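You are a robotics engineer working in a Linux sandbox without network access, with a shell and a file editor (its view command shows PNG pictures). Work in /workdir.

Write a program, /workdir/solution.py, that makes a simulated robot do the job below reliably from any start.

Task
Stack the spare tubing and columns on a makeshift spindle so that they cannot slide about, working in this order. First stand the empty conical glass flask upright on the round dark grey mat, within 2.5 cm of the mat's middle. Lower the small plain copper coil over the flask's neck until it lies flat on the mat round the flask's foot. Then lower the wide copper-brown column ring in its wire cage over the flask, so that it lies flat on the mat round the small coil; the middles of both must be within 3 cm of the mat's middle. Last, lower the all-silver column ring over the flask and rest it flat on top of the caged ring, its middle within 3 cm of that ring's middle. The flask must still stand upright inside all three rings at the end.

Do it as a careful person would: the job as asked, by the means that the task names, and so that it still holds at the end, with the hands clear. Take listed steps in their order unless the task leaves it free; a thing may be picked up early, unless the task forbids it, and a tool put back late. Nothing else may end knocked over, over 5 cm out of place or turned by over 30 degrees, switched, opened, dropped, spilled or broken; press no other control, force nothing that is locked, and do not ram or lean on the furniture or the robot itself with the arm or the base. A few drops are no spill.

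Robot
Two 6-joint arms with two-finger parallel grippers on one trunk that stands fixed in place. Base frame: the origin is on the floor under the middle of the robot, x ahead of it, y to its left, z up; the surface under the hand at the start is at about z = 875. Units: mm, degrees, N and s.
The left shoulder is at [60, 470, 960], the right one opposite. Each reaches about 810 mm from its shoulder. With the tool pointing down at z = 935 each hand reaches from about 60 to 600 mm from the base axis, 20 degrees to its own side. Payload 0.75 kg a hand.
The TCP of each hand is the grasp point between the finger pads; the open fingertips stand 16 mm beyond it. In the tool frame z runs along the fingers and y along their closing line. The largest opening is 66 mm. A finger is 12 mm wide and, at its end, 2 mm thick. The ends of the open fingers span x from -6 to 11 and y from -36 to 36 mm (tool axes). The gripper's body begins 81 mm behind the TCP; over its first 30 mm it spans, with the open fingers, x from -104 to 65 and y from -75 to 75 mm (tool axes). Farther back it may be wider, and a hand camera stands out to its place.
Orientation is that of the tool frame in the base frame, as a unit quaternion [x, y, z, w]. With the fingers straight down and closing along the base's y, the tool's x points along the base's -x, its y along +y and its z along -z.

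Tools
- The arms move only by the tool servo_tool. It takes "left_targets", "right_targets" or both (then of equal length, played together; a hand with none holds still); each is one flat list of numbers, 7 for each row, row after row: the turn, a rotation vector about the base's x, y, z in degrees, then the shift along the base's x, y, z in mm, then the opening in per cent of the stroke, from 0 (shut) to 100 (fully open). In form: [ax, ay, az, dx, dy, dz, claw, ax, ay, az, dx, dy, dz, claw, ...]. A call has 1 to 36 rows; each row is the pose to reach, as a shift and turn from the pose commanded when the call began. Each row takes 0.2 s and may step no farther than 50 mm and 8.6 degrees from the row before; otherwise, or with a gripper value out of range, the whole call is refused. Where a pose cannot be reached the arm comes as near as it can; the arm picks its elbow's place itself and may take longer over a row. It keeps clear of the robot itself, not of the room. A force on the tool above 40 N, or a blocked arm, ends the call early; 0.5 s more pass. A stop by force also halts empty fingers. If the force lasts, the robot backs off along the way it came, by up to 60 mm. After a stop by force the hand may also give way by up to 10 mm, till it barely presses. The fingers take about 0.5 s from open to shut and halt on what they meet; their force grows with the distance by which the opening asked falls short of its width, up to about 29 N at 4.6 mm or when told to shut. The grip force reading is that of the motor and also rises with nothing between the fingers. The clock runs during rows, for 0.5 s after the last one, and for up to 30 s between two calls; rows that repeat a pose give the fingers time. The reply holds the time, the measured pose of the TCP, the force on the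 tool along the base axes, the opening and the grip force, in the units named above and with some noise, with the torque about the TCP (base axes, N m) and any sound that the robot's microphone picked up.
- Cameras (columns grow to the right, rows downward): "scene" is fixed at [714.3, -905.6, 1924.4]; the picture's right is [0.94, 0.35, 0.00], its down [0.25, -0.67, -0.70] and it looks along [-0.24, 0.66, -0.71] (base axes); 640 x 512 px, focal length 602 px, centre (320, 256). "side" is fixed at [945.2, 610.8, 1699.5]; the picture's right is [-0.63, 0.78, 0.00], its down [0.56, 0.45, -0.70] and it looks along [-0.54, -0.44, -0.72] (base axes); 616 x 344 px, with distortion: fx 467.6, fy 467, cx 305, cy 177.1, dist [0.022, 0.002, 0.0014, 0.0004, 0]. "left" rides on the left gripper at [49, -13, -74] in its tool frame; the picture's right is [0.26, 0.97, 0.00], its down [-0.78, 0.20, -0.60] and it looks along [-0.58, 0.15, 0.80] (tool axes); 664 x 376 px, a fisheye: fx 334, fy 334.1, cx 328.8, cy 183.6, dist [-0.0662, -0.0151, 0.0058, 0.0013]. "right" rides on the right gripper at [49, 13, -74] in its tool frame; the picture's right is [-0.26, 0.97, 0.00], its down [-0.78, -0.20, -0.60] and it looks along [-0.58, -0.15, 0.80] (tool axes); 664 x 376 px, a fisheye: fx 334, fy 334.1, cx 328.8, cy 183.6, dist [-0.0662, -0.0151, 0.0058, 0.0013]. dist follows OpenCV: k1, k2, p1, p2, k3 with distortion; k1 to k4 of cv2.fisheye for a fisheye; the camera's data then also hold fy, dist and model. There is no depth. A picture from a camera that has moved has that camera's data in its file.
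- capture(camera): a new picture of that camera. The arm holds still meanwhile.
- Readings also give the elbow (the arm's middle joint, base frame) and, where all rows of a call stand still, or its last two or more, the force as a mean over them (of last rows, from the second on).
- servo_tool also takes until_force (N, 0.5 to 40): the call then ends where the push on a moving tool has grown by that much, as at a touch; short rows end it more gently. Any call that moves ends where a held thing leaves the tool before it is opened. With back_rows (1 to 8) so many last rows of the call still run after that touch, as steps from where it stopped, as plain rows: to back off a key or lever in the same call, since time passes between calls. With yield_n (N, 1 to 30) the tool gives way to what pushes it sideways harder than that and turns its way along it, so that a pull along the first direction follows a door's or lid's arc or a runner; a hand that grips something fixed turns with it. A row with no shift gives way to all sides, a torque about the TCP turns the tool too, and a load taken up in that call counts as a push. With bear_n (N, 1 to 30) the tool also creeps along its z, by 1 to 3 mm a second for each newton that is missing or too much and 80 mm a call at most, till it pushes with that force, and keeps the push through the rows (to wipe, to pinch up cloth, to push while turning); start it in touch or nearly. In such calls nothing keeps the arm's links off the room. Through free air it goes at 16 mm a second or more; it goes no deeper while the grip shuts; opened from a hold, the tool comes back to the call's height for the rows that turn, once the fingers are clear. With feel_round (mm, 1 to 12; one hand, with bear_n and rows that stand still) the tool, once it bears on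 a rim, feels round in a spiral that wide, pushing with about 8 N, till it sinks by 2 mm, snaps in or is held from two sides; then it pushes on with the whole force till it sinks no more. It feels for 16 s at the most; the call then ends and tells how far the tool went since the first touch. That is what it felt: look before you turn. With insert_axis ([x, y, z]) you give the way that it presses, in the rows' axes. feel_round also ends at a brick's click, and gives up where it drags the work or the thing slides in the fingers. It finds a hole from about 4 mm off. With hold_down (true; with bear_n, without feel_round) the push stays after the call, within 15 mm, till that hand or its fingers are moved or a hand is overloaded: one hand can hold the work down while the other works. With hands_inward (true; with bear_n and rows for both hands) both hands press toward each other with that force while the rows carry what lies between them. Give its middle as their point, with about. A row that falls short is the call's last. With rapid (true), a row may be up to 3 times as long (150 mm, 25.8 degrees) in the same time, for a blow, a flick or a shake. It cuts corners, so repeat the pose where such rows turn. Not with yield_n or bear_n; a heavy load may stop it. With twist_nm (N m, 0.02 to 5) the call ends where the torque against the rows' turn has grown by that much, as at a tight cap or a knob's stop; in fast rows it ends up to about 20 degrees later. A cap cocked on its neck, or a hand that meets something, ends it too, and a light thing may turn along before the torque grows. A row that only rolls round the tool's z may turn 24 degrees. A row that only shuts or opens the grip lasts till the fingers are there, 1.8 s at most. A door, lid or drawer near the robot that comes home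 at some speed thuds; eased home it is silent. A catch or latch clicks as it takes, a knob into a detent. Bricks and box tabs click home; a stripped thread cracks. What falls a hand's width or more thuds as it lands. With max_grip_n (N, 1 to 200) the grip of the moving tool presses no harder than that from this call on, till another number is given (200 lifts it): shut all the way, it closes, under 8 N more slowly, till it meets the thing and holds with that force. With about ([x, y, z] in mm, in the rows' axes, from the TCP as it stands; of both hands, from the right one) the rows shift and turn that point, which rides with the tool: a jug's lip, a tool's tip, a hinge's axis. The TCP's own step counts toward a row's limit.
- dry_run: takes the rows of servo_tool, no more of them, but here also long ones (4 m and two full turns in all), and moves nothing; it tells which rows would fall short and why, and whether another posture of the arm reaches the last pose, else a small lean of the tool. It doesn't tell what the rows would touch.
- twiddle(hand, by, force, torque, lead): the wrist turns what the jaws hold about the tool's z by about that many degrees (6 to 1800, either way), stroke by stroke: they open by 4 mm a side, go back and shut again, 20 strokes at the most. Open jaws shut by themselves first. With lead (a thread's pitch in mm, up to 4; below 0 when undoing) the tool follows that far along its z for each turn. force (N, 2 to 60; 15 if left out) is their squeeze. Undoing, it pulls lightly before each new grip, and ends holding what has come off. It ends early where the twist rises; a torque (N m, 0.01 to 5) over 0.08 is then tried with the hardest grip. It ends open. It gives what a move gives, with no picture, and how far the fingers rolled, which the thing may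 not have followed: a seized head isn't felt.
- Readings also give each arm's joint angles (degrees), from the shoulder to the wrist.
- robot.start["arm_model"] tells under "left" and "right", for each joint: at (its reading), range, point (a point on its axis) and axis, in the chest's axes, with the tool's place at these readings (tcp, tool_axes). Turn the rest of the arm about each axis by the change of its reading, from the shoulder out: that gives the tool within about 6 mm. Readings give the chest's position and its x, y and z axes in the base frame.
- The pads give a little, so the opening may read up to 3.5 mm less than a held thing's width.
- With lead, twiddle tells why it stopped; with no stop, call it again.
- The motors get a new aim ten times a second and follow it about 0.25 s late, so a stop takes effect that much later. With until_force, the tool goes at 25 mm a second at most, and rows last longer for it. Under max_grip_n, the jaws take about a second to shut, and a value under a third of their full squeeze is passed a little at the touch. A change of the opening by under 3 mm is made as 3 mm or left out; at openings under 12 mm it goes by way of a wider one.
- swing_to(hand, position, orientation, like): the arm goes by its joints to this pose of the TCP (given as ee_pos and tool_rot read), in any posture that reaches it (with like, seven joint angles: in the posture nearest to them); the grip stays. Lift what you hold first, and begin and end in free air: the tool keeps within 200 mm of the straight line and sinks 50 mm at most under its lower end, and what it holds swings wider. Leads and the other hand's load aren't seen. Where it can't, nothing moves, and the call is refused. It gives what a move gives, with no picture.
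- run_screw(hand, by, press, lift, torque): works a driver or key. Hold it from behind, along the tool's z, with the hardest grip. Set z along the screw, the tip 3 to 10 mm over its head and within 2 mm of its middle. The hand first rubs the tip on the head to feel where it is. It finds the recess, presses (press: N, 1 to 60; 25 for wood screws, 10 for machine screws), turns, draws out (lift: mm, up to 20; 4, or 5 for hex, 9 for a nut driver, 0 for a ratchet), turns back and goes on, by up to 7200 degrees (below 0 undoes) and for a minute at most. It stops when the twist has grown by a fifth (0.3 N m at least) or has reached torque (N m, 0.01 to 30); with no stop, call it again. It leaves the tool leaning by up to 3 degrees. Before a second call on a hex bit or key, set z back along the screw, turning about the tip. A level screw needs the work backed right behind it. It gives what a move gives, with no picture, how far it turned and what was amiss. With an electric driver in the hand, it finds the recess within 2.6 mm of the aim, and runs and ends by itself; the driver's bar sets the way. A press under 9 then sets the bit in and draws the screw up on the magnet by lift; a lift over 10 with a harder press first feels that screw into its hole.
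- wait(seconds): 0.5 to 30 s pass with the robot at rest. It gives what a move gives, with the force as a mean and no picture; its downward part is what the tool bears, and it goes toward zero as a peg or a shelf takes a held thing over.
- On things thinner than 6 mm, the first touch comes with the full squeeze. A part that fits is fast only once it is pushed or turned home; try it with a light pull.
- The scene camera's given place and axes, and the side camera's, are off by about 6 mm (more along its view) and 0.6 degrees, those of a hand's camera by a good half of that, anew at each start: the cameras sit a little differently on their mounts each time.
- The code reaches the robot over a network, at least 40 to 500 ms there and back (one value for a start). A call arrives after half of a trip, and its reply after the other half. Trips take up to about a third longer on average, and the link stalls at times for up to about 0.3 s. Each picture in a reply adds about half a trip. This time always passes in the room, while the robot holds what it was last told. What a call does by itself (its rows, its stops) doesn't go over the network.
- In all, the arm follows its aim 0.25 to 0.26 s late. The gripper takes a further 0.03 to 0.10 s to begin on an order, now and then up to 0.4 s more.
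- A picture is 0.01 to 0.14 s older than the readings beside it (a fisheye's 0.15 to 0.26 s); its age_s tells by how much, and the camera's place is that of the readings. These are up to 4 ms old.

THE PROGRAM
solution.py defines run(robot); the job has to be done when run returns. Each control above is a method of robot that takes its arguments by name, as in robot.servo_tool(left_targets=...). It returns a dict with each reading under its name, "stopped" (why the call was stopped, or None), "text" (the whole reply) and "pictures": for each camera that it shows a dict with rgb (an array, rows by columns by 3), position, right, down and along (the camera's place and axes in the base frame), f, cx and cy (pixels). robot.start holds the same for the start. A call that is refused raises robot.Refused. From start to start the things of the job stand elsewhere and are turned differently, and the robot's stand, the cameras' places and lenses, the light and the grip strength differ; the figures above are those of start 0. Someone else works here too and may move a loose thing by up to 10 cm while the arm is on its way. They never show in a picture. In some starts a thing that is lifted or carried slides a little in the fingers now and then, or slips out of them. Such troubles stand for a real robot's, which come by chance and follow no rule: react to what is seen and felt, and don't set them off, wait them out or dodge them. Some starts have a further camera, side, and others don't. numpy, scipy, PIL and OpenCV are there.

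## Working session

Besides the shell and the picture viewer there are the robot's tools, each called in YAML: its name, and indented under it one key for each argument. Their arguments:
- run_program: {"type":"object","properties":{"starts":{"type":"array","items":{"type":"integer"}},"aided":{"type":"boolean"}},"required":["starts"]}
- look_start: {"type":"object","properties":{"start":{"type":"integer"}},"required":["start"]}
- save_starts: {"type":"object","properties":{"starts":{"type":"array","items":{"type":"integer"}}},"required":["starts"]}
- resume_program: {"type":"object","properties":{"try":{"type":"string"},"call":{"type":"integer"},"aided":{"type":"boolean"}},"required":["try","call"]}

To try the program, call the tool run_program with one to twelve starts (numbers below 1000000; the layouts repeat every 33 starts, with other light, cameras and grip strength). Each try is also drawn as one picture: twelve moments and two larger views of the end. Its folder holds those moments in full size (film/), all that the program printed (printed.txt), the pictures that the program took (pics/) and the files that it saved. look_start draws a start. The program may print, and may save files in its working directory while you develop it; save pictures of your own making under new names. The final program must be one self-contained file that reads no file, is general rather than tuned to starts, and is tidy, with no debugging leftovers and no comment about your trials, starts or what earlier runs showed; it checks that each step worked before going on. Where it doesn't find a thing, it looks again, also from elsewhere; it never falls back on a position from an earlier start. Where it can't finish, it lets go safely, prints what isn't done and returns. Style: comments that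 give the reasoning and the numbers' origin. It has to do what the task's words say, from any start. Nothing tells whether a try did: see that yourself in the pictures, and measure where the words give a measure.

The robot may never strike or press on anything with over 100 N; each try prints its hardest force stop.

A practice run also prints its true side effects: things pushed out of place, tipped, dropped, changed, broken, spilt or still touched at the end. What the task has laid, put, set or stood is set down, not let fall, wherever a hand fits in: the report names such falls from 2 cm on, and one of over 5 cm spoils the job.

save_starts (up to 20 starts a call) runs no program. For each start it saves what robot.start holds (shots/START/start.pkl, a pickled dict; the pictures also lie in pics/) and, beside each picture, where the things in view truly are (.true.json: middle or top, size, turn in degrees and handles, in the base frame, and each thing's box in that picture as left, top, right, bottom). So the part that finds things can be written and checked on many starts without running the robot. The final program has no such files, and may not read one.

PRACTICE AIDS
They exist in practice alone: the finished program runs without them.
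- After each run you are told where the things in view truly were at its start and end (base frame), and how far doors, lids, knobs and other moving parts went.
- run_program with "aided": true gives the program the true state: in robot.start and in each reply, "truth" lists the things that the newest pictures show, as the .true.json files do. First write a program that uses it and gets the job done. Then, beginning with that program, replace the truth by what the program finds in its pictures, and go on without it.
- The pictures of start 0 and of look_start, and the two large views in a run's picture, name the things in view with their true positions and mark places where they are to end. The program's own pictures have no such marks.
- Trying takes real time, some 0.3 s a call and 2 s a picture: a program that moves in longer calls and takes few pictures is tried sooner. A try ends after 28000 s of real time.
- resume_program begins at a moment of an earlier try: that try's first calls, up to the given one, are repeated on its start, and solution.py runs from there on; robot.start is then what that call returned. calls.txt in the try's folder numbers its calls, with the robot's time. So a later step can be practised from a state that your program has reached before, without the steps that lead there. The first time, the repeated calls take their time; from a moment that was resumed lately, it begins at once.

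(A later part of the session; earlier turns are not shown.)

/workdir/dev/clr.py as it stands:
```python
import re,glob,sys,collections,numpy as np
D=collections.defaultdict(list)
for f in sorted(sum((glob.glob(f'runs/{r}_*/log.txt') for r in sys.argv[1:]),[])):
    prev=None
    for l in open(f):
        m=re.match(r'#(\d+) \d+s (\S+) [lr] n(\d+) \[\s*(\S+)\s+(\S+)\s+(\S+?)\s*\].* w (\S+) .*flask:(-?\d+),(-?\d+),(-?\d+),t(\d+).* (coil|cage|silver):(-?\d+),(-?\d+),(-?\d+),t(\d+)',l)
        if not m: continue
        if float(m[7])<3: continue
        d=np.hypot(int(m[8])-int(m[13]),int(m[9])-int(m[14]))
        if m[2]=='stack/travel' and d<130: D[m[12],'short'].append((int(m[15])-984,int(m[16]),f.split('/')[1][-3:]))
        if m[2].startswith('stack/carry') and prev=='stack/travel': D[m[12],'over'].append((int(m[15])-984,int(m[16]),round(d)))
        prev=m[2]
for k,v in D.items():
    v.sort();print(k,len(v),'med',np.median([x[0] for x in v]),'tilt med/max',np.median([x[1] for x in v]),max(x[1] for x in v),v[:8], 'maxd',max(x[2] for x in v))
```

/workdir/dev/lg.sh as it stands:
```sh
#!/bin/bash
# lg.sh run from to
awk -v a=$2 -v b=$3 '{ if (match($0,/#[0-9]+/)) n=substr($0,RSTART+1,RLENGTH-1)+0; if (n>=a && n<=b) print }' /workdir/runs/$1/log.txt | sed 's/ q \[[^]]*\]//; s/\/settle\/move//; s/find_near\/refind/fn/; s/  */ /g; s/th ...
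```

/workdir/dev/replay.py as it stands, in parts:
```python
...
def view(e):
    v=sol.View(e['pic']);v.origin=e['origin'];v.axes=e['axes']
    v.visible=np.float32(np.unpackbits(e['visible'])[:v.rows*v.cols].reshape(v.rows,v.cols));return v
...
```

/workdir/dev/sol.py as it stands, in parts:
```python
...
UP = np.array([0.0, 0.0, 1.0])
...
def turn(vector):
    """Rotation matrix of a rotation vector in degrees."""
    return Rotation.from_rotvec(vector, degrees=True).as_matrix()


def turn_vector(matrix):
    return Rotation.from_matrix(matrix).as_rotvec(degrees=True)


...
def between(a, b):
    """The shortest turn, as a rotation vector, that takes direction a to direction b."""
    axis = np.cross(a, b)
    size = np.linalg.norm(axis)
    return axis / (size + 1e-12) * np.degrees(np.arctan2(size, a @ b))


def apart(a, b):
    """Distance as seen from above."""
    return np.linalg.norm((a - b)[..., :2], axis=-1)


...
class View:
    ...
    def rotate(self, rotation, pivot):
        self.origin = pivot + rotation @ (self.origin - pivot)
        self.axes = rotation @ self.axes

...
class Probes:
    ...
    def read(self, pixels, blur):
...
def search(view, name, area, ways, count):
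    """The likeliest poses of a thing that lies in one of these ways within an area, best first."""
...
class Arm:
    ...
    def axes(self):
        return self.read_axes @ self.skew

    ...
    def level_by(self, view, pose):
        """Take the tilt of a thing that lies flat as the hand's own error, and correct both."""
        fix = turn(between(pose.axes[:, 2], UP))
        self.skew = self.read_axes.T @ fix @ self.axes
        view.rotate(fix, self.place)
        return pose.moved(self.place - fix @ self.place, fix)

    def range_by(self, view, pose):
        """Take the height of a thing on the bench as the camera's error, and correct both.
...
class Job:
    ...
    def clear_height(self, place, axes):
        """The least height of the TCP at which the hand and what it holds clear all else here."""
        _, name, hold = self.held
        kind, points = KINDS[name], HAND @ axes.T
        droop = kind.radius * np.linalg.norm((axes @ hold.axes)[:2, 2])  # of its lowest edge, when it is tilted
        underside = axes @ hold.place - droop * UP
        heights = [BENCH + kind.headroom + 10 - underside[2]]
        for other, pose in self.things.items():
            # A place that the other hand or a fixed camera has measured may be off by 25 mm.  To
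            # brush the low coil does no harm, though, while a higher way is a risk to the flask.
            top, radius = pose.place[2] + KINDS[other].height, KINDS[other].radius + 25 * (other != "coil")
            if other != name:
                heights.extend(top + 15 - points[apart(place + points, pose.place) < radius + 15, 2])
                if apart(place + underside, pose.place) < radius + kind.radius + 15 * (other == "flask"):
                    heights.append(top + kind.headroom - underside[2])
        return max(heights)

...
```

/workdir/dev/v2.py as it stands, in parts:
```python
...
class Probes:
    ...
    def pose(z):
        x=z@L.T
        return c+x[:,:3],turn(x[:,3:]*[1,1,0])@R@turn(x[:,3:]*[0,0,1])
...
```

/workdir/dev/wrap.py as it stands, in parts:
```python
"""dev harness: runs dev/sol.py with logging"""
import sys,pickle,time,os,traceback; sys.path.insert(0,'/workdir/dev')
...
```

```bash
cd /workdir && dev/lg.sh 028_start124 42 56 220; grep -E "stack/(find_near|refind).* flask" runs/02[1-8]_*/log.txt | awk '{print}' | sed 's/  */ /g' | python -c "
import sys,re,numpy as np
v=[]
for l in sys.stdin:
    m=re.search(r'runs/(\S+)/log.*flask \[ ?(\S+) (\S+) (\S+?) ?\] d.* tilt \[ ?(\S+) (\S+?) ?\] m (\S+) s (\S+)',l)
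    if m and float(m[7])>.3: v.append((round(np.hypot(float(m[5]),float(m[6])),1),float(m[4]),m[1],m[7]))
v.sort();print(len(v),np.percentile([x[0] for x in v],[50,90,99]),v[-8:])"
```

```text
 fit#42 stack/inspect/first_fault/fn flask [407. 13.2 875.4] d[-2.3 2.9 -3.2] tilt [ 0.8 -0.2] m 0.40 s 1.00 true-off [12. 12.2 -2.6] t0
 fit#42 stack/inspect/first_fault/fn mat [402.8 8.3 875.1] d[-3.5 -1.9 2.7] tilt [-0.8 0.5] m 0.49 s 0.78 true-off [12.8 9.3 0.6] t0
#43 81s fetch/pick/move l n8 [ 359.7 228.6 1043.2] F [ 9. -13.7 3.2] w 38.1 0.1 flask:395,1,878,t0 coil:382,174,875,t0 
 fit#44 fetch/pick/sight/fn coil [394. 191. 874.7] d[11.6 8. -0.3] tilt [ 1.5 -0.5] m 0.51 s 0.73 true-off [12. 17. -0.3] t0
** moved coil [382.0, 174.0, 883.0] -> [370.0, 173.0, 883.0] tilt 0 at call 45
#45 84s fetch/pick l n6 [370.2 237.9 941. ] F [ 0.1 -3.7 7.6] w 38.1 0.1 flask:395,1,878,t0 coil:370,173,875,t0 
** moved coil [370.0, 173.0, 883.0] -> [328.0, 171.0, 883.0] tilt 0 at call 46
 fit#46 fetch/pick/sight/fn coil [337.9 177.6 873.4] d[-54.8 -9. -2. ] tilt [-3.3 12.5] m 0.34 s 0.42 true-off [ 9.9 6.6 -1.6] t0
#47 87s fetch/pick/rise/move l n5 [ 372.8 236.7 1031.3] F [ -0.2 -0.8 -10.4] w 38.1 0.2 flask:395,1,878,t0 coil:328,171,875,t0 
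#48 89s fetch/pick/move l n4 [ 337. 228.7 1036.9] F [ 0.8 -0.8 -9.5] w 38.1 0.0 flask:395,1,878,t0 coil:328,171,875,t0 
 fit#49 fetch/pick/sight/fn coil [372.5 187. 878. ] d[19.2 5.1 11.6] tilt [ 2.2 -12.1] m 0.45 s 0.76 true-off [44.5 16. 3. ] t0
#50 92s fetch/pick l n5 [321.8 233.7 943.3] F [ 1.1 -1.8 6.9] w 38.1 0.0 flask:395,1,878,t0 coil:328,171,875,t0 
 fit#51 fetch/pick/sight/fn coil [342.7 183.6 877.8] d[4.1 2.9 2.1] tilt [-0.5 -2.2] m 0.51 s 0.69 true-off [14.7 12.6 2.8] t0
#52 95s fetch/pick l n5 [324.8 232.5 899.2] F [ 1.7 -2.5 7.5] w 38.1 0.1 flask:395,1,878,t0 coil:328,171,875,t0 
 fit#53 fetch/pick/sight/fn coil [342.4 183.8 877.3] d[ 2.2 -0.3 0.8] tilt [-0.1 -0.9] m 0.51 s 0.67 true-off [14.4 12.8 2.3] t0
#54 97s fetch/pick/feel_down/move l n2 [325.5 232.5 895.6] F [ 0.4 -2.3 7.2] w 38.1 0.0 flask:395,1,878,t0 coil:328,171,875,t0 
#55 99s fetch/pick/feel_down/move l n2 [326.4 233.1 893. ] F [ 1.5 -2.3 7. ] w 38.1 0.1 flask:395,1,878,t0 coil:328,171,875,t0 
#56 100s fetch/pick/feel_down/move l n2 [325.8 232.5 890.5] F [ 0.2 -1.2 8.1] w 38.1 0.2 flask:395,1,878,t0 coil:328,171,875,t0 
148 [3.    5.2   8.424] [(np.float64(5.9), 866.8, '023_start47', '0.57'), (np.float64(5.9), 895.9, '021_start59', '0.49'), (np.float64(6.1), 869.4, '023_start6', '0.49'), (np.float64(6.4), 868.5, '027_start118', '0.52'), (np.float64(7.3), 863.6, '027_start117', '0.55'), (np.float64(8.0), 891.8, '022_start63', '0.52'), (np.float64(8.8), 898.6, '028_start129', '0.53'), (np.float64(9.9), 901.1, '028_start129', '0.47')]
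```

```bash
cd /workdir && python - <<'E'
p='dev/sol.py';s=open(p).read()
old='''                if apart(place + underside, pose.place) < radius + kind.radius + 15 * (other == "flask"):
                    heights.append(top + kind.headroom - underside[2])
'''
new='''                # A touch tips the flask over, and play in the joints can tilt a ring by 7 degrees,
                # which lowers its far side by a quarter of its radius.
                berth = kind.radius / 4 * (other == "flask")
                if apart(place + underside, pose.place) < radius + kind.radius + berth:
                    heights.append(top + kind.headroom + berth - underside[2])
'''
assert old in s;s=s.replace(old,new)
old='''        """Take the tilt of a thing that lies flat as the hand's own error, and correct both."""
        fix = turn(between(pose.axes[:, 2], UP))
        self.skew = self.read_axes.T @ fix @ self.axes
        view.rotate(fix, self.place)
'''
new='''        """Take the tilt of a thing that lies flat as the hand's own error, and correct both."""
        before = self.axes
        error = turn_vector(self.read_axes.T @ turn(between(pose.axes[:, 2], UP)) @ before)
        self.skew = turn(error * 10 / max(np.linalg.norm(error), 10))  # more than 10 degrees is not the hand's
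        fix = self.axes @ before.T
        view.rotate(fix, self.place)
'''
assert old in s;s=s.replace(old,new)
open(p,'w').write(s)
E
awk 'length>120' dev/sol.py | wc -l; grep -n "level_by" dev/sol.py
```

```text
0
579:    def level_by(self, view, pose):
710:                        self.things[name] = arm.level_by(view, pose)
790:        self.things[name] = arm.range_by(view, arm.level_by(view, pose)) if flat else pose
819:        poses = {"flask": arm.level_by(view, flask)}
1118:                pose = arm.level_by(view, pose)
```

run_program:
  starts: [129,125,121,63,136,137,138,139,140,141]
  aided: true

```text
start 129: the program ran to its end; ended at 292 s after 214 calls; force stops 0; side effects: packed column was let fall 3 cm into its place; picture: runs/029_start129/film.png
truly, at the start (base frame, mm): conical flask middle [474.0, 158.0, 928.0], turned 16.0 degrees; mouse mat middle [328.0, -8.0, 876.0], turned 1.0 degrees; tubing coil middle [337.0, 185.0, 883.0], turned 173.0 degrees; capillary column middle [434.0, 448.0, 892.0], turned 24.0 degrees; packed column middle [407.0, -254.0, 892.0], turned -145.0 degrees; crimping ram middle [630.0, -360.0, 1028.0], slid to -0.0 (shut 0.0, open 45.0); sample reader scan key middle [593.0, -618.0, 898.0], slid to -0.0 (shut 0.0, open 2.0); crimping press lever middle [633.0, -405.0, 1242.0], turned to -0.0 degrees (shut 0.0, open 65.0); centrifuge tube middle [594.0, 258.0, 938.0], turned -90.0 degrees; sample reader middle [665.0, -580.0, 950.0], turned -90.0 degrees; centrifuge tube middle [594.0, 362.0, 938.0], turned -90.0 degrees; bench cloth middle [377.0, -782.0, 876.0], its own corners [[266.0, -668.0, 876.0], [261.0, -885.0, 877.0], [481.0, -892.0, 876.0], [486.0, -674.0, 877.0]],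 100% lying open; used vial pot middle [550.0, -770.0, 930.0], turned -90.0 degrees; autosampler vial middle [568.0, 135.0, 896.0], turned -90.0 degrees; centrifuge tube middle [646.0, 258.0, 938.0], turned -90.0 degrees; autosampler vial middle [568.0, 91.0, 896.0], turned -90.0 degrees
truly, at the end (base frame, mm): conical flask middle [332.0, -5.0, 931.0], turned -23.0 degrees; mouse mat middle [328.0, -8.0, 876.0], turned 1.0 degrees; tubing coil middle [329.0, -3.0, 886.0], turned 144.0 degrees; capillary column middle [326.0, -1.0, 895.0], turned -64.0 degrees; packed column middle [404.0, -271.0, 892.0], turned -155.0 degrees; crimping ram middle [630.0, -360.0, 1028.0], slid to -0.0 (shut 0.0, open 45.0); centrifuge tube middle [594.0, 362.0, 938.0], turned -90.0 degrees; crimping press lever middle [633.0, -405.0, 1242.0], turned to -0.0 degrees (shut 0.0, open 65.0); vortex mixer speed dial middle [595.0, 558.0, 911.0], turned to 0.0 degrees (shut 0.0, open 240.0); sample reader scan key middle [593.0, -618.0, 898.0], slid to -0.0 (shut 0.0, open 2.0); marker pen middle [555.0, 660.0, 884.0], turned -86.0 degrees; bench cloth middle [377.0, -782.0, 876.0], its own corners [[266.0, -668.0, 876.0], [261.0, -885.0, 877.0], [481.0, -892.0, 876.0], [486.0, -674.0, 877.0]], 100% lying open; centrifuge tube middle [646.0, 362.0, 938.0], turned -90.0 degrees; centrifuge tube middle [594.0, 258.0, 938.0], turned -90.0 degrees; sample prep upper drawer middle [440.0, 510.0, 734.0], slid to 0.0 (shut 0.0, open 360.0); tube rack middle [620.0, 310.0, 905.0], turned -90.0 degrees
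truly, parts that move: crimping ram slides from 0 (shut) to 45 (open) mm: -0 at the start, -0 to -0 on the way, -0 at the end; sample reader scan key slides from 0 (shut) to 2 (open) mm: -0 at the start, -0 to -0 on the way, -0 at the end; crimping press lever turns from 0 (shut) to 65 (open) degrees: -0 at the start, -0 to -0 on the way, -0 at the end; vortex mixer speed dial turns from 0 (shut) to 240 (open) degrees: 0 at the start, 0 to 0 on the way, 0 at the end; sample prep upper drawer slides from 0 (shut) to 360 (open) mm: 0 at the start, 0 to 0 on the way, 0 at the end; vortex mixer cup slides from 0 (shut) to 3 (open) mm: -0 at the start, -0 to -0 on the way, -0 at the end; block heater power switch turns from 0 (shut) to 20 (open) degrees: -0 at the start, -0 to -0 on the way, -0 at the end; sample prep lower drawer slides from 0 (shut) to 360 (open) mm: 0 at the start, 0 to 0 on the way, 0 at the end
Setback: the right arm was stopped: stopped in row 5 (right hand): the held thing left the tool; the commanded pose is now the measured one
Setback: the silver ring is not where it was seen a moment before
Setback: the silver ring is not where it was seen a moment before
Setback: the silver ring is not where it was seen a moment before
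Setback: the silver ring is not where it was seen a moment before
Not done, or not seen to be right: silver ring

start 125: the program ran to its end; ended at 172 s after 121 calls; force stops 0; side effects: none; picture: runs/029_start125/film.png
truly, at the start (base frame, mm): conical flask middle [540.0, 160.0, 928.0], turned -90.0 degrees; mouse mat middle [459.0, -19.0, 876.0], turned 80.0 degrees; tubing coil middle [427.0, 208.0, 883.0], turned -86.0 degrees; capillary column middle [427.0, 429.0, 892.0], turned -44.0 degrees; packed column middle [495.0, -243.0, 892.0], turned 81.0 degrees; centrifuge tube middle [644.0, 258.0, 938.0], turned -90.0 degrees; crimp cap middle [630.0, -80.0, 958.0], turned -90.0 degrees; crimp cap middle [630.0, -120.0, 958.0], turned -90.0 degrees; centrifuge tube middle [644.0, 362.0, 938.0], turned -90.0 degrees; autosampler vial middle [618.0, 25.0, 896.0], turned -90.0 degrees; headspace vial middle [630.0, -80.0, 918.0], turned -90.0 degrees; crimp cap middle [630.0, -160.0, 958.0], turned -90.0 degrees; headspace vial middle [630.0, -120.0, 918.0], turned -90.0 degrees; autosampler vial middle [618.0, 135.0, 896.0], turned -90.0 degrees; autosampler vial middle [618.0, 91.0, 896.0], turned -90.0 degrees; headspace vial middle [630.0, -160.0, 918.0], turned -90.0 degrees
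truly, at the end (base frame, mm): conical flask middle [464.0, -16.0, 931.0], turned -110.0 degrees; mouse mat middle [459.0, -21.0, 876.0], turned 80.0 degrees; tubing coil middle [461.0, -14.0, 886.0], turned -90.0 degrees; capillary column middle [458.0, -14.0, 895.0], turned -152.0 degrees; packed column middle [458.0, -13.0, 929.0], turned 148.0 degrees; crimping ram middle [680.0, -360.0, 1028.0], slid to -0.0 (shut 0.0, open 45.0); centrifuge tube middle [644.0, 362.0, 938.0], turned -90.0 degrees; crimping press lever middle [683.0, -405.0, 1242.0], turned to -0.0 degrees (shut 0.0, open 65.0); vortex mixer speed dial middle [645.0, 558.0, 911.0], turned to 0.0 degrees (shut 0.0, open 240.0); bench cloth middle [427.0, -782.0, 876.0], its own corners [[316.0, -668.0, 876.0], [311.0, -885.0, 877.0], [531.0, -892.0, 876.0], [536.0, -674.0, 877.0]], 100% lying open; marker pen middle [605.0, 660.0, 884.0], turned -86.0 degrees; sample reader scan key middle [643.0, -618.0, 898.0], slid to -0.0 (shut 0.0, open 2.0); centrifuge tube middle [644.0, 258.0, 938.0], turned -90.0 degrees; centrifuge tube middle [696.0, 362.0, 938.0], turned -90.0 degrees; block heater power switch middle [624.0, 720.0, 919.0], turned to -0.0 degrees (shut 0.0, open 20.0); tube rack middle [670.0, 310.0, 905.0], turned -90.0 degrees
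truly, parts that move: crimping ram slides from 0 (shut) to 45 (open) mm: -0 at the start, -0 to -0 on the way, -0 at the end; crimping press lever turns from 0 (shut) to 65 (open) degrees: -0 at the start, -0 to -0 on the way, -0 at the end; vortex mixer speed dial turns from 0 (shut) to 240 (open) degrees: 0 at the start, 0 to 0 on the way, 0 at the end; sample prep upper drawer slides from 0 (shut) to 360 (open) mm: 0 at the start, 0 to 0 on the way, 0 at the end; block heater power switch turns from 0 (shut) to 20 (open) degrees: -0 at the start, -0 to -0 on the way, -0 at the end; sample prep lower drawer slides from 0 (shut) to 360 (open) mm: 0 at the start, 0 to 0 on the way, 0 at the end; sample reader scan key slides from 0 (shut) to 2 (open) mm: -0 at the start, -0 to -0 on the way, -0 at the end; vial upper drawer slides from 0 (shut) to 360 (open) mm: 0 at the start, 0 to 0 on the way, 0 at the end
The stack stands.

start 121: the program ran to its end; ended at 208 s after 134 calls; force stops 0; side effects: none; picture: runs/029_start121/film.png
truly, at the start (base frame, mm): conical flask middle [497.0, 39.0, 928.0], turned -44.0 degrees; mouse mat middle [409.0, -112.0, 876.0], turned -91.0 degrees; tubing coil middle [345.0, 78.0, 883.0], turned -30.0 degrees; capillary column middle [362.0, 351.0, 892.0], turned -91.0 degrees; packed column middle [419.0, -478.0, 892.0], turned -58.0 degrees; crimp cap middle [580.0, -180.0, 958.0], turned -90.0 degrees; autosampler vial middle [568.0, -75.0, 896.0], turned -90.0 degrees; crimp cap middle [580.0, -220.0, 958.0], turned -90.0 degrees; autosampler vial middle [568.0, -9.0, 896.0], turned -90.0 degrees; headspace vial middle [580.0, -180.0, 918.0], turned -90.0 degrees; centrifuge tube middle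 [594.0, 158.0, 938.0], turned -90.0 degrees; autosampler vial middle [568.0, 35.0, 896.0], turned -90.0 degrees; headspace vial middle [580.0, -220.0, 918.0], turned -90.0 degrees; crimp cap middle [580.0, -260.0, 958.0], turned -90.0 degrees; vial rack middle [590.0, -20.0, 885.0], turned -90.0 degrees; headspace vial middle [580.0, -260.0, 918.0], turned -90.0 degrees
truly, at the end (base frame, mm): conical flask middle [407.0, -108.0, 931.0], turned -45.0 degrees; mouse mat middle [409.0, -108.0, 876.0], turned -91.0 degrees; tubing coil middle [402.0, -111.0, 886.0], turned -15.0 degrees; capillary column middle [403.0, -105.0, 895.0], turned 162.0 degrees; packed column middle [403.0, -105.0, 929.0], turned 53.0 degrees; crimping ram middle [630.0, -460.0, 1028.0], slid to -0.0 (shut 0.0, open 45.0); marker pen middle [555.0, 560.0, 884.0], turned -86.0 degrees; crimping press lever middle [633.0, -505.0, 1242.0], turned to -0.0 degrees (shut 0.0, open 65.0); vortex mixer speed dial middle [595.0, 458.0, 911.0], turned to 0.0 degrees (shut 0.0, open 240.0); crimp cap middle [580.0, -260.0, 958.0], turned -90.0 degrees; block heater heat dial middle [564.0, 668.0, 917.0], turned to 0.0 degrees (shut 0.0, open 270.0); headspace vial middle [580.0, -260.0, 918.0], turned -90.0 degrees; crimp cap middle [580.0, -220.0, 958.0], turned -90.0 degrees; centrifuge tube middle [594.0, 262.0, 938.0], turned -90.0 degrees; vial upper drawer middle [440.0, -365.0, 734.0], slid to 0.0 (shut 0.0, open 360.0); headspace vial middle [580.0, -220.0, 918.0], turned -90.0 degrees
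truly, parts that move: crimping ram slides from 0 (shut) to 45 (open) mm: -0 at the start, -0 to -0 on the way, -0 at the end; crimping press lever turns from 0 (shut) to 65 (open) degrees: -0 at the start, -0 to -0 on the way, -0 at the end; vortex mixer speed dial turns from 0 (shut) to 240 (open) degrees: 0 at the start, 0 to 0 on the way, 0 at the end; sample prep upper drawer slides from 0 (shut) to 360 (open) mm: 0 at the start, 0 to 0 on the way, 0 at the end; vial upper drawer slides from 0 (shut) to 360 (open) mm: 0 at the start, 0 to 0 on the way, 0 at the end; vortex mixer cup slides from 0 (shut) to 3 (open) mm: -0 at the start, -0 to -0 on the way, -0 at the end; block heater power switch turns from 0 (shut) to 20 (open) degrees: -0 at the start, -0 to -0 on the way, -0 at the end; block heater heat dial turns from 0 (shut) to 270 (open) degrees: 0 at the start, 0 to 0 on the way, 0 at the end
The stack stands.

start 63: the program ran to its end; ended at 195 s after 129 calls; force stops 0; side effects: none; picture: runs/029_start63/film.png
truly, at the start (base frame, mm): conical flask middle [474.0, 158.0, 928.0], turned 16.0 degrees; mouse mat middle [328.0, -8.0, 876.0], turned 1.0 degrees; tubing coil middle [337.0, 185.0, 883.0], turned 173.0 degrees; capillary column middle [434.0, 448.0, 892.0], turned 24.0 degrees; packed column middle [407.0, -254.0, 892.0], turned -145.0 degrees; crimp cap middle [580.0, -80.0, 958.0], turned -90.0 degrees; crimp cap middle [580.0, -120.0, 958.0], turned -90.0 degrees; centrifuge tube middle [594.0, 362.0, 938.0], turned -90.0 degrees; headspace vial middle [580.0, -80.0, 918.0], turned -90.0 degrees; centrifuge tube middle [594.0, 258.0, 938.0], turned -90.0 degrees; autosampler vial middle [568.0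, 25.0, 896.0], turned -90.0 degrees; crimp cap middle [580.0, -160.0, 958.0], turned -90.0 degrees; headspace vial middle [580.0, -120.0, 918.0], turned -90.0 degrees; headspace vial middle [580.0, -160.0, 918.0], turned -90.0 degrees; autosampler vial middle [568.0, 91.0, 896.0], turned -90.0 degrees; centrifuge tube middle [646.0, 362.0, 938.0], turned -90.0 degrees
truly, at the end (base frame, mm): conical flask middle [331.0, -7.0, 931.0], turned -14.0 degrees; mouse mat middle [328.0, -9.0, 876.0], turned 1.0 degrees; tubing coil middle [332.0, -8.0, 886.0], turned 145.0 degrees; capillary column middle [327.0, -6.0, 895.0], turned -68.0 degrees; packed column middle [326.0, -3.0, 929.0], turned -96.0 degrees; centrifuge tube middle [594.0, 362.0, 938.0], turned -90.0 degrees; crimping ram middle [630.0, -360.0, 1028.0], slid to -0.0 (shut 0.0, open 45.0); crimping press lever middle [633.0, -405.0, 1242.0], turned to -0.0 degrees (shut 0.0, open 65.0); vortex mixer speed dial middle [595.0, 558.0, 911.0], turned to 0.0 degrees (shut 0.0, open 240.0); sample reader scan key middle [593.0, -618.0, 898.0], slid to -0.0 (shut 0.0, open 2.0); marker pen middle [555.0, 660.0, 884.0], turned -86.0 degrees; centrifuge tube middle [646.0, 362.0, 938.0], turned -90.0 degrees; centrifuge tube middle [594.0, 258.0, 938.0], turned -90.0 degrees; bench cloth middle [377.0, -782.0, 876.0], its own corners [[266.0, -668.0, 876.0], [261.0, -885.0, 877.0], [481.0, -892.0, 876.0], [486.0, -674.0, 877.0]], 100% lying open; tube rack middle [620.0, 310.0, 905.0], turned -90.0 degrees; block heater power switch middle [574.0, 720.0, 919.0], turned to -0.0 degrees (shut 0.0, open 20.0)
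truly, parts that move: crimping press lever turns from 0 (shut) to 65 (open) degrees: -0 at the start, -0 to -0 on the way, -0 at the end; vortex mixer speed dial turns from 0 (shut) to 240 (open) degrees: 0 at the start, 0 to 0 on the way, 0 at the end; sample prep upper drawer slides from 0 (shut) to 360 (open) mm: 0 at the start, 0 to 0 on the way, 0 at the end; block heater power switch turns from 0 (shut) to 20 (open) degrees: -0 at the start, -0 to -0 on the way, -0 at the end; vortex mixer cup slides from 0 (shut) to 3 (open) mm: -0 at the start, -0 to -0 on the way, -0 at the end; crimping ram slides from 0 (shut) to 45 (open) mm: -0 at the start, -0 to -0 on the way, -0 at the end; sample prep lower drawer slides from 0 (shut) to 360 (open) mm: 0 at the start, 0 to 0 on the way, 0 at the end; sample reader scan key slides from 0 (shut) to 2 (open) mm: -0 at the start, -0 to -0 on the way, -0 at the end
Setback: the silver ring meets something 9 mm above its place
The stack stands.

start 136: the program ran to its end; ended at 300 s after 175 calls; force stops 0; side effects: none; picture: runs/029_start136/film.png
truly, at the start (base frame, mm): conical flask middle [522.0, 127.0, 928.0], turned 116.0 degrees; mouse mat middle [427.0, -125.0, 876.0], turned -176.0 degrees; tubing coil middle [373.0, 106.0, 883.0], turned 49.0 degrees; capillary column middle [398.0, 343.0, 892.0], turned 116.0 degrees; packed column middle [440.0, -452.0, 892.0], turned -119.0 degrees; centrifuge tube middle [644.0, 262.0, 938.0], turned -90.0 degrees; centrifuge tube middle [644.0, 158.0, 938.0], turned -90.0 degrees; tube rack middle [670.0, 210.0, 905.0], turned -90.0 degrees; centrifuge tube middle [696.0, 262.0, 938.0], turned -90.0 degrees; autosampler vial middle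 [618.0, 35.0, 896.0], turned -90.0 degrees; centrifuge tube middle [696.0, 158.0, 938.0], turned -90.0 degrees; autosampler vial middle [618.0, -75.0, 896.0], turned -90.0 degrees; crimp cap middle [630.0, -180.0, 958.0], turned -90.0 degrees; autosampler vial middle [618.0, -9.0, 896.0], turned -90.0 degrees; crimp cap middle [630.0, -220.0, 958.0], turned -90.0 degrees; headspace vial middle [630.0, -180.0, 918.0], turned -90.0 degrees
truly, at the end (base frame, mm): conical flask middle [428.0, -123.0, 931.0], turned 92.0 degrees; mouse mat middle [427.0, -125.0, 876.0], turned -176.0 degrees; tubing coil middle [421.0, -123.0, 886.0], turned 38.0 degrees; capillary column middle [419.0, -121.0, 895.0], turned 71.0 degrees; packed column middle [423.0, -121.0, 929.0], turned -61.0 degrees; crimping ram middle [680.0, -460.0, 1028.0], slid to -0.0 (shut 0.0, open 45.0); marker pen middle [605.0, 560.0, 884.0], turned -86.0 degrees; vortex mixer speed dial middle [645.0, 458.0, 911.0], turned to 0.0 degrees (shut 0.0, open 240.0); crimping press lever middle [683.0, -505.0, 1242.0], turned to -0.0 degrees (shut 0.0, open 65.0); block heater heat dial middle [614.0, 668.0, 917.0], turned to 0.0 degrees (shut 0.0, open 270.0); crimp cap middle [630.0, -260.0, 958.0], turned -90.0 degrees; headspace vial middle [630.0, -260.0, 918.0], turned -90.0 degrees; centrifuge tube middle [644.0, 262.0, 938.0], turned -90.0 degrees; vial upper drawer middle [490.0, -365.0, 734.0], slid to 0.0 (shut 0.0, open 360.0); crimp cap middle [630.0, -220.0, 958.0], turned -90.0 degrees; headspace vial middle [630.0, -220.0, 918.0], turned -90.0 degrees
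truly, parts that move: crimping ram slides from 0 (shut) to 45 (open) mm: -0 at the start, -0 to -0 on the way, -0 at the end; crimping press lever turns from 0 (shut) to 65 (open) degrees: -0 at the start, -0 to -0 on the way, -0 at the end; vortex mixer speed dial turns from 0 (shut) to 240 (open) degrees: 0 at the start, 0 to 0 on the way, 0 at the end; block heater power switch turns from 0 (shut) to 20 (open) degrees: -0 at the start, -0 to -0 on the way, -0 at the end; block heater heat dial turns from 0 (shut) to 270 (open) degrees: 0 at the start, 0 to 0 on the way, 0 at the end; sample prep upper drawer slides from 0 (shut) to 360 (open) mm: 0 at the start, 0 to 0 on the way, 0 at the end; vial upper drawer slides from 0 (shut) to 360 (open) mm: 0 at the start, 0 to 0 on the way, 0 at the end; sample prep lower drawer slides from 0 (shut) to 360 (open) mm: 0 at the start, 0 to 0 on the way, 0 at the end
The stack stands.

start 137: the program ran to its end; ended at 356 s after 187 calls; force stops 0; side effects: none; picture: runs/029_start137/film.png
truly, at the start (base frame, mm): conical flask middle [458.0, 83.0, 928.0], turned 92.0 degrees; mouse mat middle [426.0, -145.0, 876.0], turned -90.0 degrees; tubing coil middle [315.0, 165.0, 883.0], turned -77.0 degrees; capillary column middle [446.0, 406.0, 892.0], turned 175.0 degrees; packed column middle [436.0, -402.0, 892.0], turned -153.0 degrees; centrifuge tube middle [594.0, 208.0, 938.0], turned -90.0 degrees; autosampler vial middle [568.0, 85.0, 896.0], turned -90.0 degrees; autosampler vial middle [568.0, 41.0, 896.0], turned -90.0 degrees; crimp cap middle [580.0, -130.0, 958.0], turned -90.0 degrees; centrifuge tube middle [594.0, 312.0, 938.0], turned -90.0 degrees; crimp cap middle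 [580.0, -170.0, 958.0], turned -90.0 degrees; autosampler vial middle [612.0, 85.0, 896.0], turned -90.0 degrees; crimp cap middle [580.0, -210.0, 958.0], turned -90.0 degrees; centrifuge tube middle [646.0, 208.0, 938.0], turned -90.0 degrees; vial rack middle [590.0, 30.0, 885.0], turned -90.0 degrees; headspace vial middle [580.0, -130.0, 918.0], turned -90.0 degrees
truly, at the end (base frame, mm): conical flask middle [428.0, -145.0, 931.0], turned 69.0 degrees; mouse mat middle [426.0, -145.0, 876.0], turned -89.0 degrees; tubing coil middle [425.0, -149.0, 886.0], turned -110.0 degrees; capillary column middle [425.0, -149.0, 895.0], turned 129.0 degrees; packed column middle [428.0, -149.0, 929.0], turned -124.0 degrees; crimping ram middle [630.0, -410.0, 1028.0], slid to -0.0 (shut 0.0, open 45.0); crimping press lever middle [633.0, -455.0, 1242.0], turned to -0.0 degrees (shut 0.0, open 65.0); vortex mixer speed dial middle [595.0, 508.0, 911.0], turned to 0.0 degrees (shut 0.0, open 240.0); marker pen middle [555.0, 610.0, 884.0], turned -86.0 degrees; centrifuge tube middle [594.0, 312.0, 938.0], turned -90.0 degrees; block heater power switch middle [574.0, 670.0, 919.0], turned to -0.0 degrees (shut 0.0, open 20.0); sample reader scan key middle [593.0, -668.0, 898.0], slid to -0.0 (shut 0.0, open 2.0); crimp cap middle [580.0, -210.0, 958.0], turned -90.0 degrees; block heater heat dial middle [564.0, 718.0, 917.0], turned to 0.0 degrees (shut 0.0, open 270.0); centrifuge tube middle [646.0, 312.0, 938.0], turned -90.0 degrees; vortex mixer cup middle [700.0, 480.0, 973.0], slid to -0.0 (shut 0.0, open 3.0)
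truly, parts that move: crimping ram slides from 0 (shut) to 45 (open) mm: -0 at the start, -0 to -0 on the way, -0 at the end; crimping press lever turns from 0 (shut) to 65 (open) degrees: -0 at the start, -0 to -0 on the way, -0 at the end; vortex mixer speed dial turns from 0 (shut) to 240 (open) degrees: 0 at the start, 0 to 0 on the way, 0 at the end; sample prep upper drawer slides from 0 (shut) to 360 (open) mm: 0 at the start, 0 to 0 on the way, 0 at the end; sample reader scan key slides from 0 (shut) to 2 (open) mm: -0 at the start, -0 to -0 on the way, -0 at the end; block heater heat dial turns from 0 (shut) to 270 (open) degrees: 0 at the start, 0 to 0 on the way, 0 at the end; vortex mixer cup slides from 0 (shut) to 3 (open) mm: -0 at the start, -0 to -0 on the way, -0 at the end; block heater power switch turns from 0 (shut) to 20 (open) degrees: -0 at the start, -0 to -0 on the way, -0 at the end
The stack stands.

start 138: the program ran to its end; ended at 179 s after 117 calls; force stops 0; side effects: none; picture: runs/029_start138/film.png
truly, at the start (base frame, mm): conical flask middle [478.0, 221.0, 928.0], turned 111.0 degrees; mouse mat middle [404.0, -15.0, 876.0], turned -80.0 degrees; tubing coil middle [346.0, 197.0, 883.0], turned 48.0 degrees; capillary column middle [419.0, 396.0, 892.0], turned 21.0 degrees; packed column middle [367.0, -404.0, 892.0], turned -4.0 degrees; centrifuge tube middle [594.0, 312.0, 938.0], turned -90.0 degrees; crimp cap middle [580.0, -130.0, 958.0], turned -90.0 degrees; autosampler vial middle [568.0, -25.0, 896.0], turned -90.0 degrees; autosampler vial middle [568.0, 41.0, 896.0], turned -90.0 degrees; centrifuge tube middle [594.0, 208.0, 938.0], turned -90.0 degrees; crimp cap middle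 [580.0, -170.0, 958.0], turned -90.0 degrees; headspace vial middle [580.0, -130.0, 918.0], turned -90.0 degrees; autosampler vial middle [568.0, 85.0, 896.0], turned -90.0 degrees; headspace vial middle [580.0, -170.0, 918.0], turned -90.0 degrees; crimp cap middle [580.0, -210.0, 958.0], turned -90.0 degrees; vial rack middle [590.0, 30.0, 885.0], turned -90.0 degrees
truly, at the end (base frame, mm): conical flask middle [407.0, -13.0, 931.0], turned 72.0 degrees; mouse mat middle [404.0, -15.0, 876.0], turned -80.0 degrees; tubing coil middle [406.0, -9.0, 886.0], turned 1.0 degrees; capillary column middle [406.0, -9.0, 895.0], turned -80.0 degrees; packed column middle [409.0, -9.0, 929.0], turned 110.0 degrees; crimping ram middle [630.0, -410.0, 1028.0], slid to -0.0 (shut 0.0, open 45.0); crimping press lever middle [633.0, -455.0, 1242.0], turned to -0.0 degrees (shut 0.0, open 65.0); vortex mixer speed dial middle [595.0, 508.0, 911.0], turned to 0.0 degrees (shut 0.0, open 240.0); marker pen middle [555.0, 610.0, 884.0], turned -86.0 degrees; centrifuge tube middle [594.0, 312.0, 938.0], turned -90.0 degrees; crimp cap middle [580.0, -210.0, 958.0], turned -90.0 degrees; sample reader scan key middle [593.0, -668.0, 898.0], slid to -0.0 (shut 0.0, open 2.0); block heater heat dial middle [564.0, 718.0, 917.0], turned to 0.0 degrees (shut 0.0, open 270.0); centrifuge tube middle [646.0, 312.0, 938.0], turned -90.0 degrees; vortex mixer cup middle [700.0, 480.0, 973.0], slid to -0.0 (shut 0.0, open 3.0); headspace vial middle [580.0, -210.0, 918.0], turned -90.0 degrees
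truly, parts that move: crimping press lever turns from 0 (shut) to 65 (open) degrees: -0 at the start, -0 to -0 on the way, -0 at the end; vortex mixer speed dial turns from 0 (shut) to 240 (open) degrees: 0 at the start, 0 to 0 on the way, 0 at the end; vial upper drawer slides from 0 (shut) to 360 (open) mm: 0 at the start, 0 to 0 on the way, 0 at the end; sample prep upper drawer slides from 0 (shut) to 360 (open) mm: 0 at the start, 0 to 0 on the way, 0 at the end; block heater heat dial turns from 0 (shut) to 270 (open) degrees: 0 at the start, 0 to 0 on the way, 0 at the end; vortex mixer cup slides from 0 (shut) to 3 (open) mm: -0 at the start, -0 to -0 on the way, -0 at the end; crimping ram slides from 0 (shut) to 45 (open) mm: -0 at the start, -0 to -0 on the way, -0 at the end; block heater power switch turns from 0 (shut) to 20 (open) degrees: -0 at the start, -0 to -0 on the way, -0 at the end
The stack stands.

start 139: the program ran to its end; ended at 171 s after 116 calls; force stops 0; side effects: none; picture: runs/029_start139/film.png
truly, at the start (base frame, mm): conical flask middle [500.0, 188.0, 928.0], turned 140.0 degrees; mouse mat middle [433.0, -40.0, 876.0], turned -90.0 degrees; tubing coil middle [356.0, 127.0, 883.0], turned 98.0 degrees; capillary column middle [433.0, 355.0, 892.0], turned 178.0 degrees; packed column middle [341.0, -326.0, 892.0], turned -33.0 degrees; centrifuge tube middle [594.0, 312.0, 938.0], turned -90.0 degrees; centrifuge tube middle [594.0, 208.0, 938.0], turned -90.0 degrees; centrifuge tube middle [646.0, 312.0, 938.0], turned -90.0 degrees; tube rack middle [620.0, 260.0, 905.0], turned -90.0 degrees; vortex mixer speed dial middle [595.0, 508.0, 911.0], turned to 0.0 degrees (shut 0.0, open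 240.0); centrifuge tube middle [646.0, 208.0, 938.0], turned -90.0 degrees; autosampler vial middle [568.0, -25.0, 896.0], turned -90.0 degrees; crimp cap middle [580.0, -130.0, 958.0], turned -90.0 degrees; autosampler vial middle [568.0, 41.0, 896.0], turned -90.0 degrees; vortex mixer cup middle [700.0, 480.0, 973.0], slid to -0.0 (shut 0.0, open 3.0); crimp cap middle [580.0, -170.0, 958.0], turned -90.0 degrees
truly, at the end (base frame, mm): conical flask middle [433.0, -42.0, 931.0], turned 96.0 degrees; mouse mat middle [433.0, -41.0, 876.0], turned -90.0 degrees; tubing coil middle [431.0, -41.0, 886.0], turned 93.0 degrees; capillary column middle [430.0, -39.0, 895.0], turned 92.0 degrees; packed column middle [434.0, -36.0, 929.0], turned 59.0 degrees; crimping ram middle [630.0, -410.0, 1028.0], slid to -0.0 (shut 0.0, open 45.0); crimping press lever middle [633.0, -455.0, 1242.0], turned to -0.0 degrees (shut 0.0, open 65.0); vortex mixer speed dial middle [595.0, 508.0, 911.0], turned to 0.0 degrees (shut 0.0, open 240.0); marker pen middle [555.0, 610.0, 884.0], turned -86.0 degrees; centrifuge tube middle [594.0, 312.0, 938.0], turned -90.0 degrees; crimp cap middle [580.0, -210.0, 958.0], turned -90.0 degrees; sample reader scan key middle [593.0, -668.0, 898.0], slid to -0.0 (shut 0.0, open 2.0); block heater heat dial middle [564.0, 718.0, 917.0], turned to 0.0 degrees (shut 0.0, open 270.0); centrifuge tube middle [646.0, 312.0, 938.0], turned -90.0 degrees; vortex mixer cup middle [700.0, 480.0, 973.0], slid to -0.0 (shut 0.0, open 3.0); headspace vial middle [580.0, -210.0, 918.0], turned -90.0 degrees
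truly, parts that move: vortex mixer speed dial turns from 0 (shut) to 240 (open) degrees: 0 at the start, 0 to 0 on the way, 0 at the end; vortex mixer cup slides from 0 (shut) to 3 (open) mm: -0 at the start, -0 to -0 on the way, -0 at the end; crimping ram slides from 0 (shut) to 45 (open) mm: -0 at the start, -0 to -0 on the way, -0 at the end; crimping press lever turns from 0 (shut) to 65 (open) degrees: -0 at the start, -0 to -0 on the way, -0 at the end; sample prep upper drawer slides from 0 (shut) to 360 (open) mm: 0 at the start, 0 to 0 on the way, 0 at the end; sample prep lower drawer slides from 0 (shut) to 360 (open) mm: 0 at the start, 0 to 0 on the way, 0 at the end; sample reader scan key slides from 0 (shut) to 2 (open) mm: -0 at the start, -0 to -0 on the way, -0 at the end; vial upper drawer slides from 0 (shut) to 360 (open) mm: 0 at the start, 0 to 0 on the way, 0 at the end
The stack stands.

start 140: the program ran to its end; ended at 220 s after 123 calls; force stops 0; side effects: none; picture: runs/029_start140/film.png
truly, at the start (base frame, mm): conical flask middle [558.0, 200.0, 928.0], turned 151.0 degrees; mouse mat middle [413.0, -63.0, 876.0], turned 0.0 degrees; tubing coil middle [421.0, 111.0, 883.0], turned -96.0 degrees; capillary column middle [447.0, 421.0, 892.0], turned -160.0 degrees; packed column middle [508.0, -397.0, 892.0], turned -29.0 degrees; centrifuge tube middle [644.0, 208.0, 938.0], turned -90.0 degrees; centrifuge tube middle [644.0, 312.0, 938.0], turned -90.0 degrees; autosampler vial middle [618.0, 85.0, 896.0], turned -90.0 degrees; tube rack middle [670.0, 260.0, 905.0], turned -90.0 degrees; crimp cap middle [630.0, -130.0, 958.0], turned -90.0 degrees; centrifuge tube middle [696.0, 208.0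, 938.0], turned -90.0 degrees; autosampler vial middle [618.0, 41.0, 896.0], turned -90.0 degrees; centrifuge tube middle [696.0, 312.0, 938.0], turned -90.0 degrees; crimp cap middle [630.0, -170.0, 958.0], turned -90.0 degrees; autosampler vial middle [618.0, -25.0, 896.0], turned -90.0 degrees; headspace vial middle [630.0, -130.0, 918.0], turned -90.0 degrees
truly, at the end (base frame, mm): conical flask middle [410.0, -65.0, 931.0], turned 112.0 degrees; mouse mat middle [413.0, -63.0, 876.0], turned 0.0 degrees; tubing coil middle [405.0, -61.0, 886.0], turned -85.0 degrees; capillary column middle [405.0, -61.0, 895.0], turned 93.0 degrees; packed column middle [406.0, -59.0, 929.0], turned 29.0 degrees; crimping ram middle [680.0, -410.0, 1028.0], slid to -0.0 (shut 0.0, open 45.0); vortex mixer speed dial middle [645.0, 508.0, 911.0], turned to 0.0 degrees (shut 0.0, open 240.0); crimping press lever middle [683.0, -455.0, 1242.0], turned to -0.0 degrees (shut 0.0, open 65.0); marker pen middle [605.0, 610.0, 884.0], turned -86.0 degrees; centrifuge tube middle [644.0, 312.0, 938.0], turned -90.0 degrees; block heater power switch middle [624.0, 670.0, 919.0], turned to -0.0 degrees (shut 0.0, open 20.0); crimp cap middle [630.0, -210.0, 958.0], turned -90.0 degrees; block heater heat dial middle [614.0, 718.0, 917.0], turned to 0.0 degrees (shut 0.0, open 270.0); sample reader scan key middle [643.0, -668.0, 898.0], slid to -0.0 (shut 0.0, open 2.0); vial upper drawer middle [490.0, -315.0, 734.0], slid to 0.0 (shut 0.0, open 360.0); centrifuge tube middle [696.0, 312.0, 938.0], turned -90.0 degrees
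truly, parts that move: crimping ram slides from 0 (shut) to 45 (open) mm: -0 at the start, -0 to -0 on the way, -0 at the end; crimping press lever turns from 0 (shut) to 65 (open) degrees: -0 at the start, -0 to -0 on the way, -0 at the end; vortex mixer speed dial turns from 0 (shut) to 240 (open) degrees: 0 at the start, 0 to 0 on the way, 0 at the end; sample prep upper drawer slides from 0 (shut) to 360 (open) mm: 0 at the start, 0 to 0 on the way, 0 at the end; block heater power switch turns from 0 (shut) to 20 (open) degrees: -0 at the start, -0 to -0 on the way, -0 at the end; block heater heat dial turns from 0 (shut) to 270 (open) degrees: 0 at the start, 0 to 0 on the way, 0 at the end; sample reader scan key slides from 0 (shut) to 2 (open) mm: -0 at the start, -0 to -0 on the way, -0 at the end; vortex mixer cup slides from 0 (shut) to 3 (open) mm: -0 at the start, -0 to -0 on the way, -0 at the end
The stack stands.

start 141: the program ran to its end; ended at 228 s after 131 calls; force stops 0; side effects: none; picture: runs/029_start141/film.png
truly, at the start (base frame, mm): conical flask middle [496.0, 194.0, 928.0], turned 126.0 degrees; mouse mat middle [350.0, -75.0, 876.0], turned 176.0 degrees; tubing coil middle [369.0, 173.0, 883.0], turned -21.0 degrees; capillary column middle [380.0, 368.0, 892.0], turned -166.0 degrees; packed column middle [455.0, -449.0, 892.0], turned 21.0 degrees; autosampler vial middle [568.0, -75.0, 896.0], turned -90.0 degrees; autosampler vial middle [568.0, -9.0, 896.0], turned -90.0 degrees; autosampler vial middle [568.0, 35.0, 896.0], turned -90.0 degrees; crimp cap middle [580.0, -180.0, 958.0], turned -90.0 degrees; vial rack middle [590.0, -20.0, 885.0], turned -90.0 degrees; headspace vial middle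 [580.0, -180.0, 918.0], turned -90.0 degrees; crimp cap middle [580.0, -220.0, 958.0], turned -90.0 degrees; centrifuge tube middle [594.0, 262.0, 938.0], turned -90.0 degrees; autosampler vial middle [612.0, -75.0, 896.0], turned -90.0 degrees; autosampler vial middle [612.0, -9.0, 896.0], turned -90.0 degrees; centrifuge tube middle [594.0, 158.0, 938.0], turned -90.0 degrees
truly, at the end (base frame, mm): conical flask middle [352.0, -77.0, 931.0], turned 76.0 degrees; mouse mat middle [350.0, -77.0, 876.0], turned 176.0 degrees; tubing coil middle [350.0, -77.0, 886.0], turned -64.0 degrees; capillary column middle [347.0, -76.0, 895.0], turned 91.0 degrees; packed column middle [349.0, -73.0, 929.0], turned 76.0 degrees; crimping ram middle [630.0, -460.0, 1028.0], slid to -0.0 (shut 0.0, open 45.0); crimping press lever middle [633.0, -505.0, 1242.0], turned to -0.0 degrees (shut 0.0, open 65.0); marker pen middle [555.0, 560.0, 884.0], turned -86.0 degrees; vortex mixer speed dial middle [595.0, 458.0, 911.0], turned to 0.0 degrees (shut 0.0, open 240.0); block heater power switch middle [574.0, 620.0, 919.0], turned to -0.0 degrees (shut 0.0, open 20.0); crimp cap middle [580.0, -260.0, 958.0], turned -90.0 degrees; block heater heat dial middle [564.0, 668.0, 917.0], turned to 0.0 degrees (shut 0.0, open 270.0); centrifuge tube middle [594.0, 262.0, 938.0], turned -90.0 degrees; headspace vial middle [580.0, -260.0, 918.0], turned -90.0 degrees; crimp cap middle [580.0, -220.0, 958.0], turned -90.0 degrees; sample prep upper drawer middle [440.0, 410.0, 734.0], slid to 0.0 (shut 0.0, open 360.0)
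truly, parts that move: crimping ram slides from 0 (shut) to 45 (open) mm: -0 at the start, -0 to -0 on the way, -0 at the end; crimping press lever turns from 0 (shut) to 65 (open) degrees: -0 at the start, -0 to -0 on the way, -0 at the end; vial upper drawer slides from 0 (shut) to 360 (open) mm: 0 at the start, 0 to 0 on the way, 0 at the end; vortex mixer speed dial turns from 0 (shut) to 240 (open) degrees: 0 at the start, 0 to 0 on the way, 0 at the end; block heater power switch turns from 0 (shut) to 20 (open) degrees: -0 at the start, -0 to -0 on the way, -0 at the end; sample prep upper drawer slides from 0 (shut) to 360 (open) mm: 0 at the start, 0 to 0 on the way, 0 at the end; vortex mixer cup slides from 0 (shut) to 3 (open) mm: -0 at the start, -0 to -0 on the way, -0 at the end; sample prep lower drawer slides from 0 (shut) to 360 (open) mm: 0 at the start, 0 to 0 on the way, 0 at the end
The stack stands.
```

```bash
cd /workdir && python dev/rs.py 029 | grep -v -E "low:|moved (coil|cage|silver)" | cut -c1-200; python dev/clr.py 029
```

```text
== 029_start63 ['#129', '195s']
   !! stack/set_down the silver ring meets something 9 mm above its place
   end: flask 4 coil 4 cage 3 silver 3 z [931, 886, 895, 929] tilt [0, 0, 0, 0]
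== 029_start121 ['#134', '207s']
   end: flask 2 coil 8 cage 7 silver 0 z [931, 886, 895, 929] tilt [0, 0, 0, 0]
== 029_start125 ['#121', '172s']
   end: flask 7 coil 7 cage 7 silver 1 z [931, 886, 895, 929] tilt [0, 0, 0, 0]
== 029_start129 ['#214', '292s']
   !! stack/travel the right arm was stopped: stopped in row 5 (right hand): the held thing left the tool; the commanded pose is now the measured one
   !! fetch/pick the silver ring is not where it was seen a moment before
   !! fetch/pick the silver ring is not where it was seen a moment before
   !! fetch/pick the silver ring is not where it was seen a moment before
   !! fetch/pick the silver ring is not where it was seen a moment before
   end: flask 5 coil 5 cage 7 silver 281 z [931, 886, 895, 892] tilt [0, 0, 0, 0]
== 029_start136 ['#175', '300s']
   end: flask 2 coil 6 cage 9 silver 4 z [931, 886, 895, 929] tilt [0, 0, 0, 0]
== 029_start137 ['#187', '356s']
   end: flask 2 coil 4 cage 4 silver 3 z [931, 886, 895, 929] tilt [0, 0, 0, 0]
== 029_start138 ['#117', '179s']
   ** moved flask [478.0, 221.0, 928.0] -> [456.0, 145.0, 928.0] tilt 0 at call 5
   end: flask 4 coil 6 cage 6 silver 3 z [931, 886, 895, 929] tilt [0, 0, 0, 0]
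== 029_start139 ['#116', '171s']
   end: flask 1 coil 2 cage 4 silver 5 z [931, 886, 895, 929] tilt [0, 0, 0, 0]
== 029_start140 ['#123', '220s']
   end: flask 4 coil 8 cage 8 silver 2 z [931, 886, 895, 929] tilt [0, 0, 0, 0]
== 029_start141 ['#131', '228s']
   end: flask 2 coil 0 cage 3 silver 4 z [931, 886, 895, 929] tilt [0, 0, 0, 0]
('coil', 'short') 10 med 40.5 tilt med/max 2.0 4 [(34, 3, '129'), (36, 4, '125'), (37, 2, '141'), (39, 1, '138'), (40, 4, '140'), (41, 2, 't63'), (42, 1, '139'), (53, 3, '136')] maxd t63
('coil', 'over') 10 med 11.5 tilt med/max 2.0 3 [(10, 1, 3), (10, 1, 4), (10, 2, 5), (11, 2, 4), (11, 2, 4), (12, 1, 5), (12, 2, 8), (13, 3, 9)] maxd 10
('cage', 'short') 15 med 46.0 tilt med/max 2.0 7 [(26, 7, '125'), (32, 6, '125'), (34, 4, '121'), (38, 4, '141'), (44, 3, '141'), (44, 4, 't63'), (44, 4, 't63'), (46, 0, '138')] maxd t63
('cage', 'over') 10 med 10.0 tilt med/max 2.0 3 [(4, 3, 13), (7, 2, 8), (7, 2, 11), (9, 1, 9), (10, 2, 4), (10, 2, 6), (12, 1, 5), (12, 2, 6)] maxd 13
('silver', 'short') 10 med 47.0 tilt med/max 1.5 7 [(35, 4, 't63'), (39, 0, 't63'), (41, 7, '140'), (44, 4, '138'), (47, 0, '137'), (47, 1, '136'), (50, 1, '139'), (53, 1, '141')] maxd t63
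('silver', 'over') 10 med 7.5 tilt med/max 1.5 2 [(5, 2, 10), (5, 2, 10), (6, 1, 6), (6, 2, 8), (7, 2, 9), (8, 1, 6), (8, 1, 6), (9, 1, 4)] maxd 10
```

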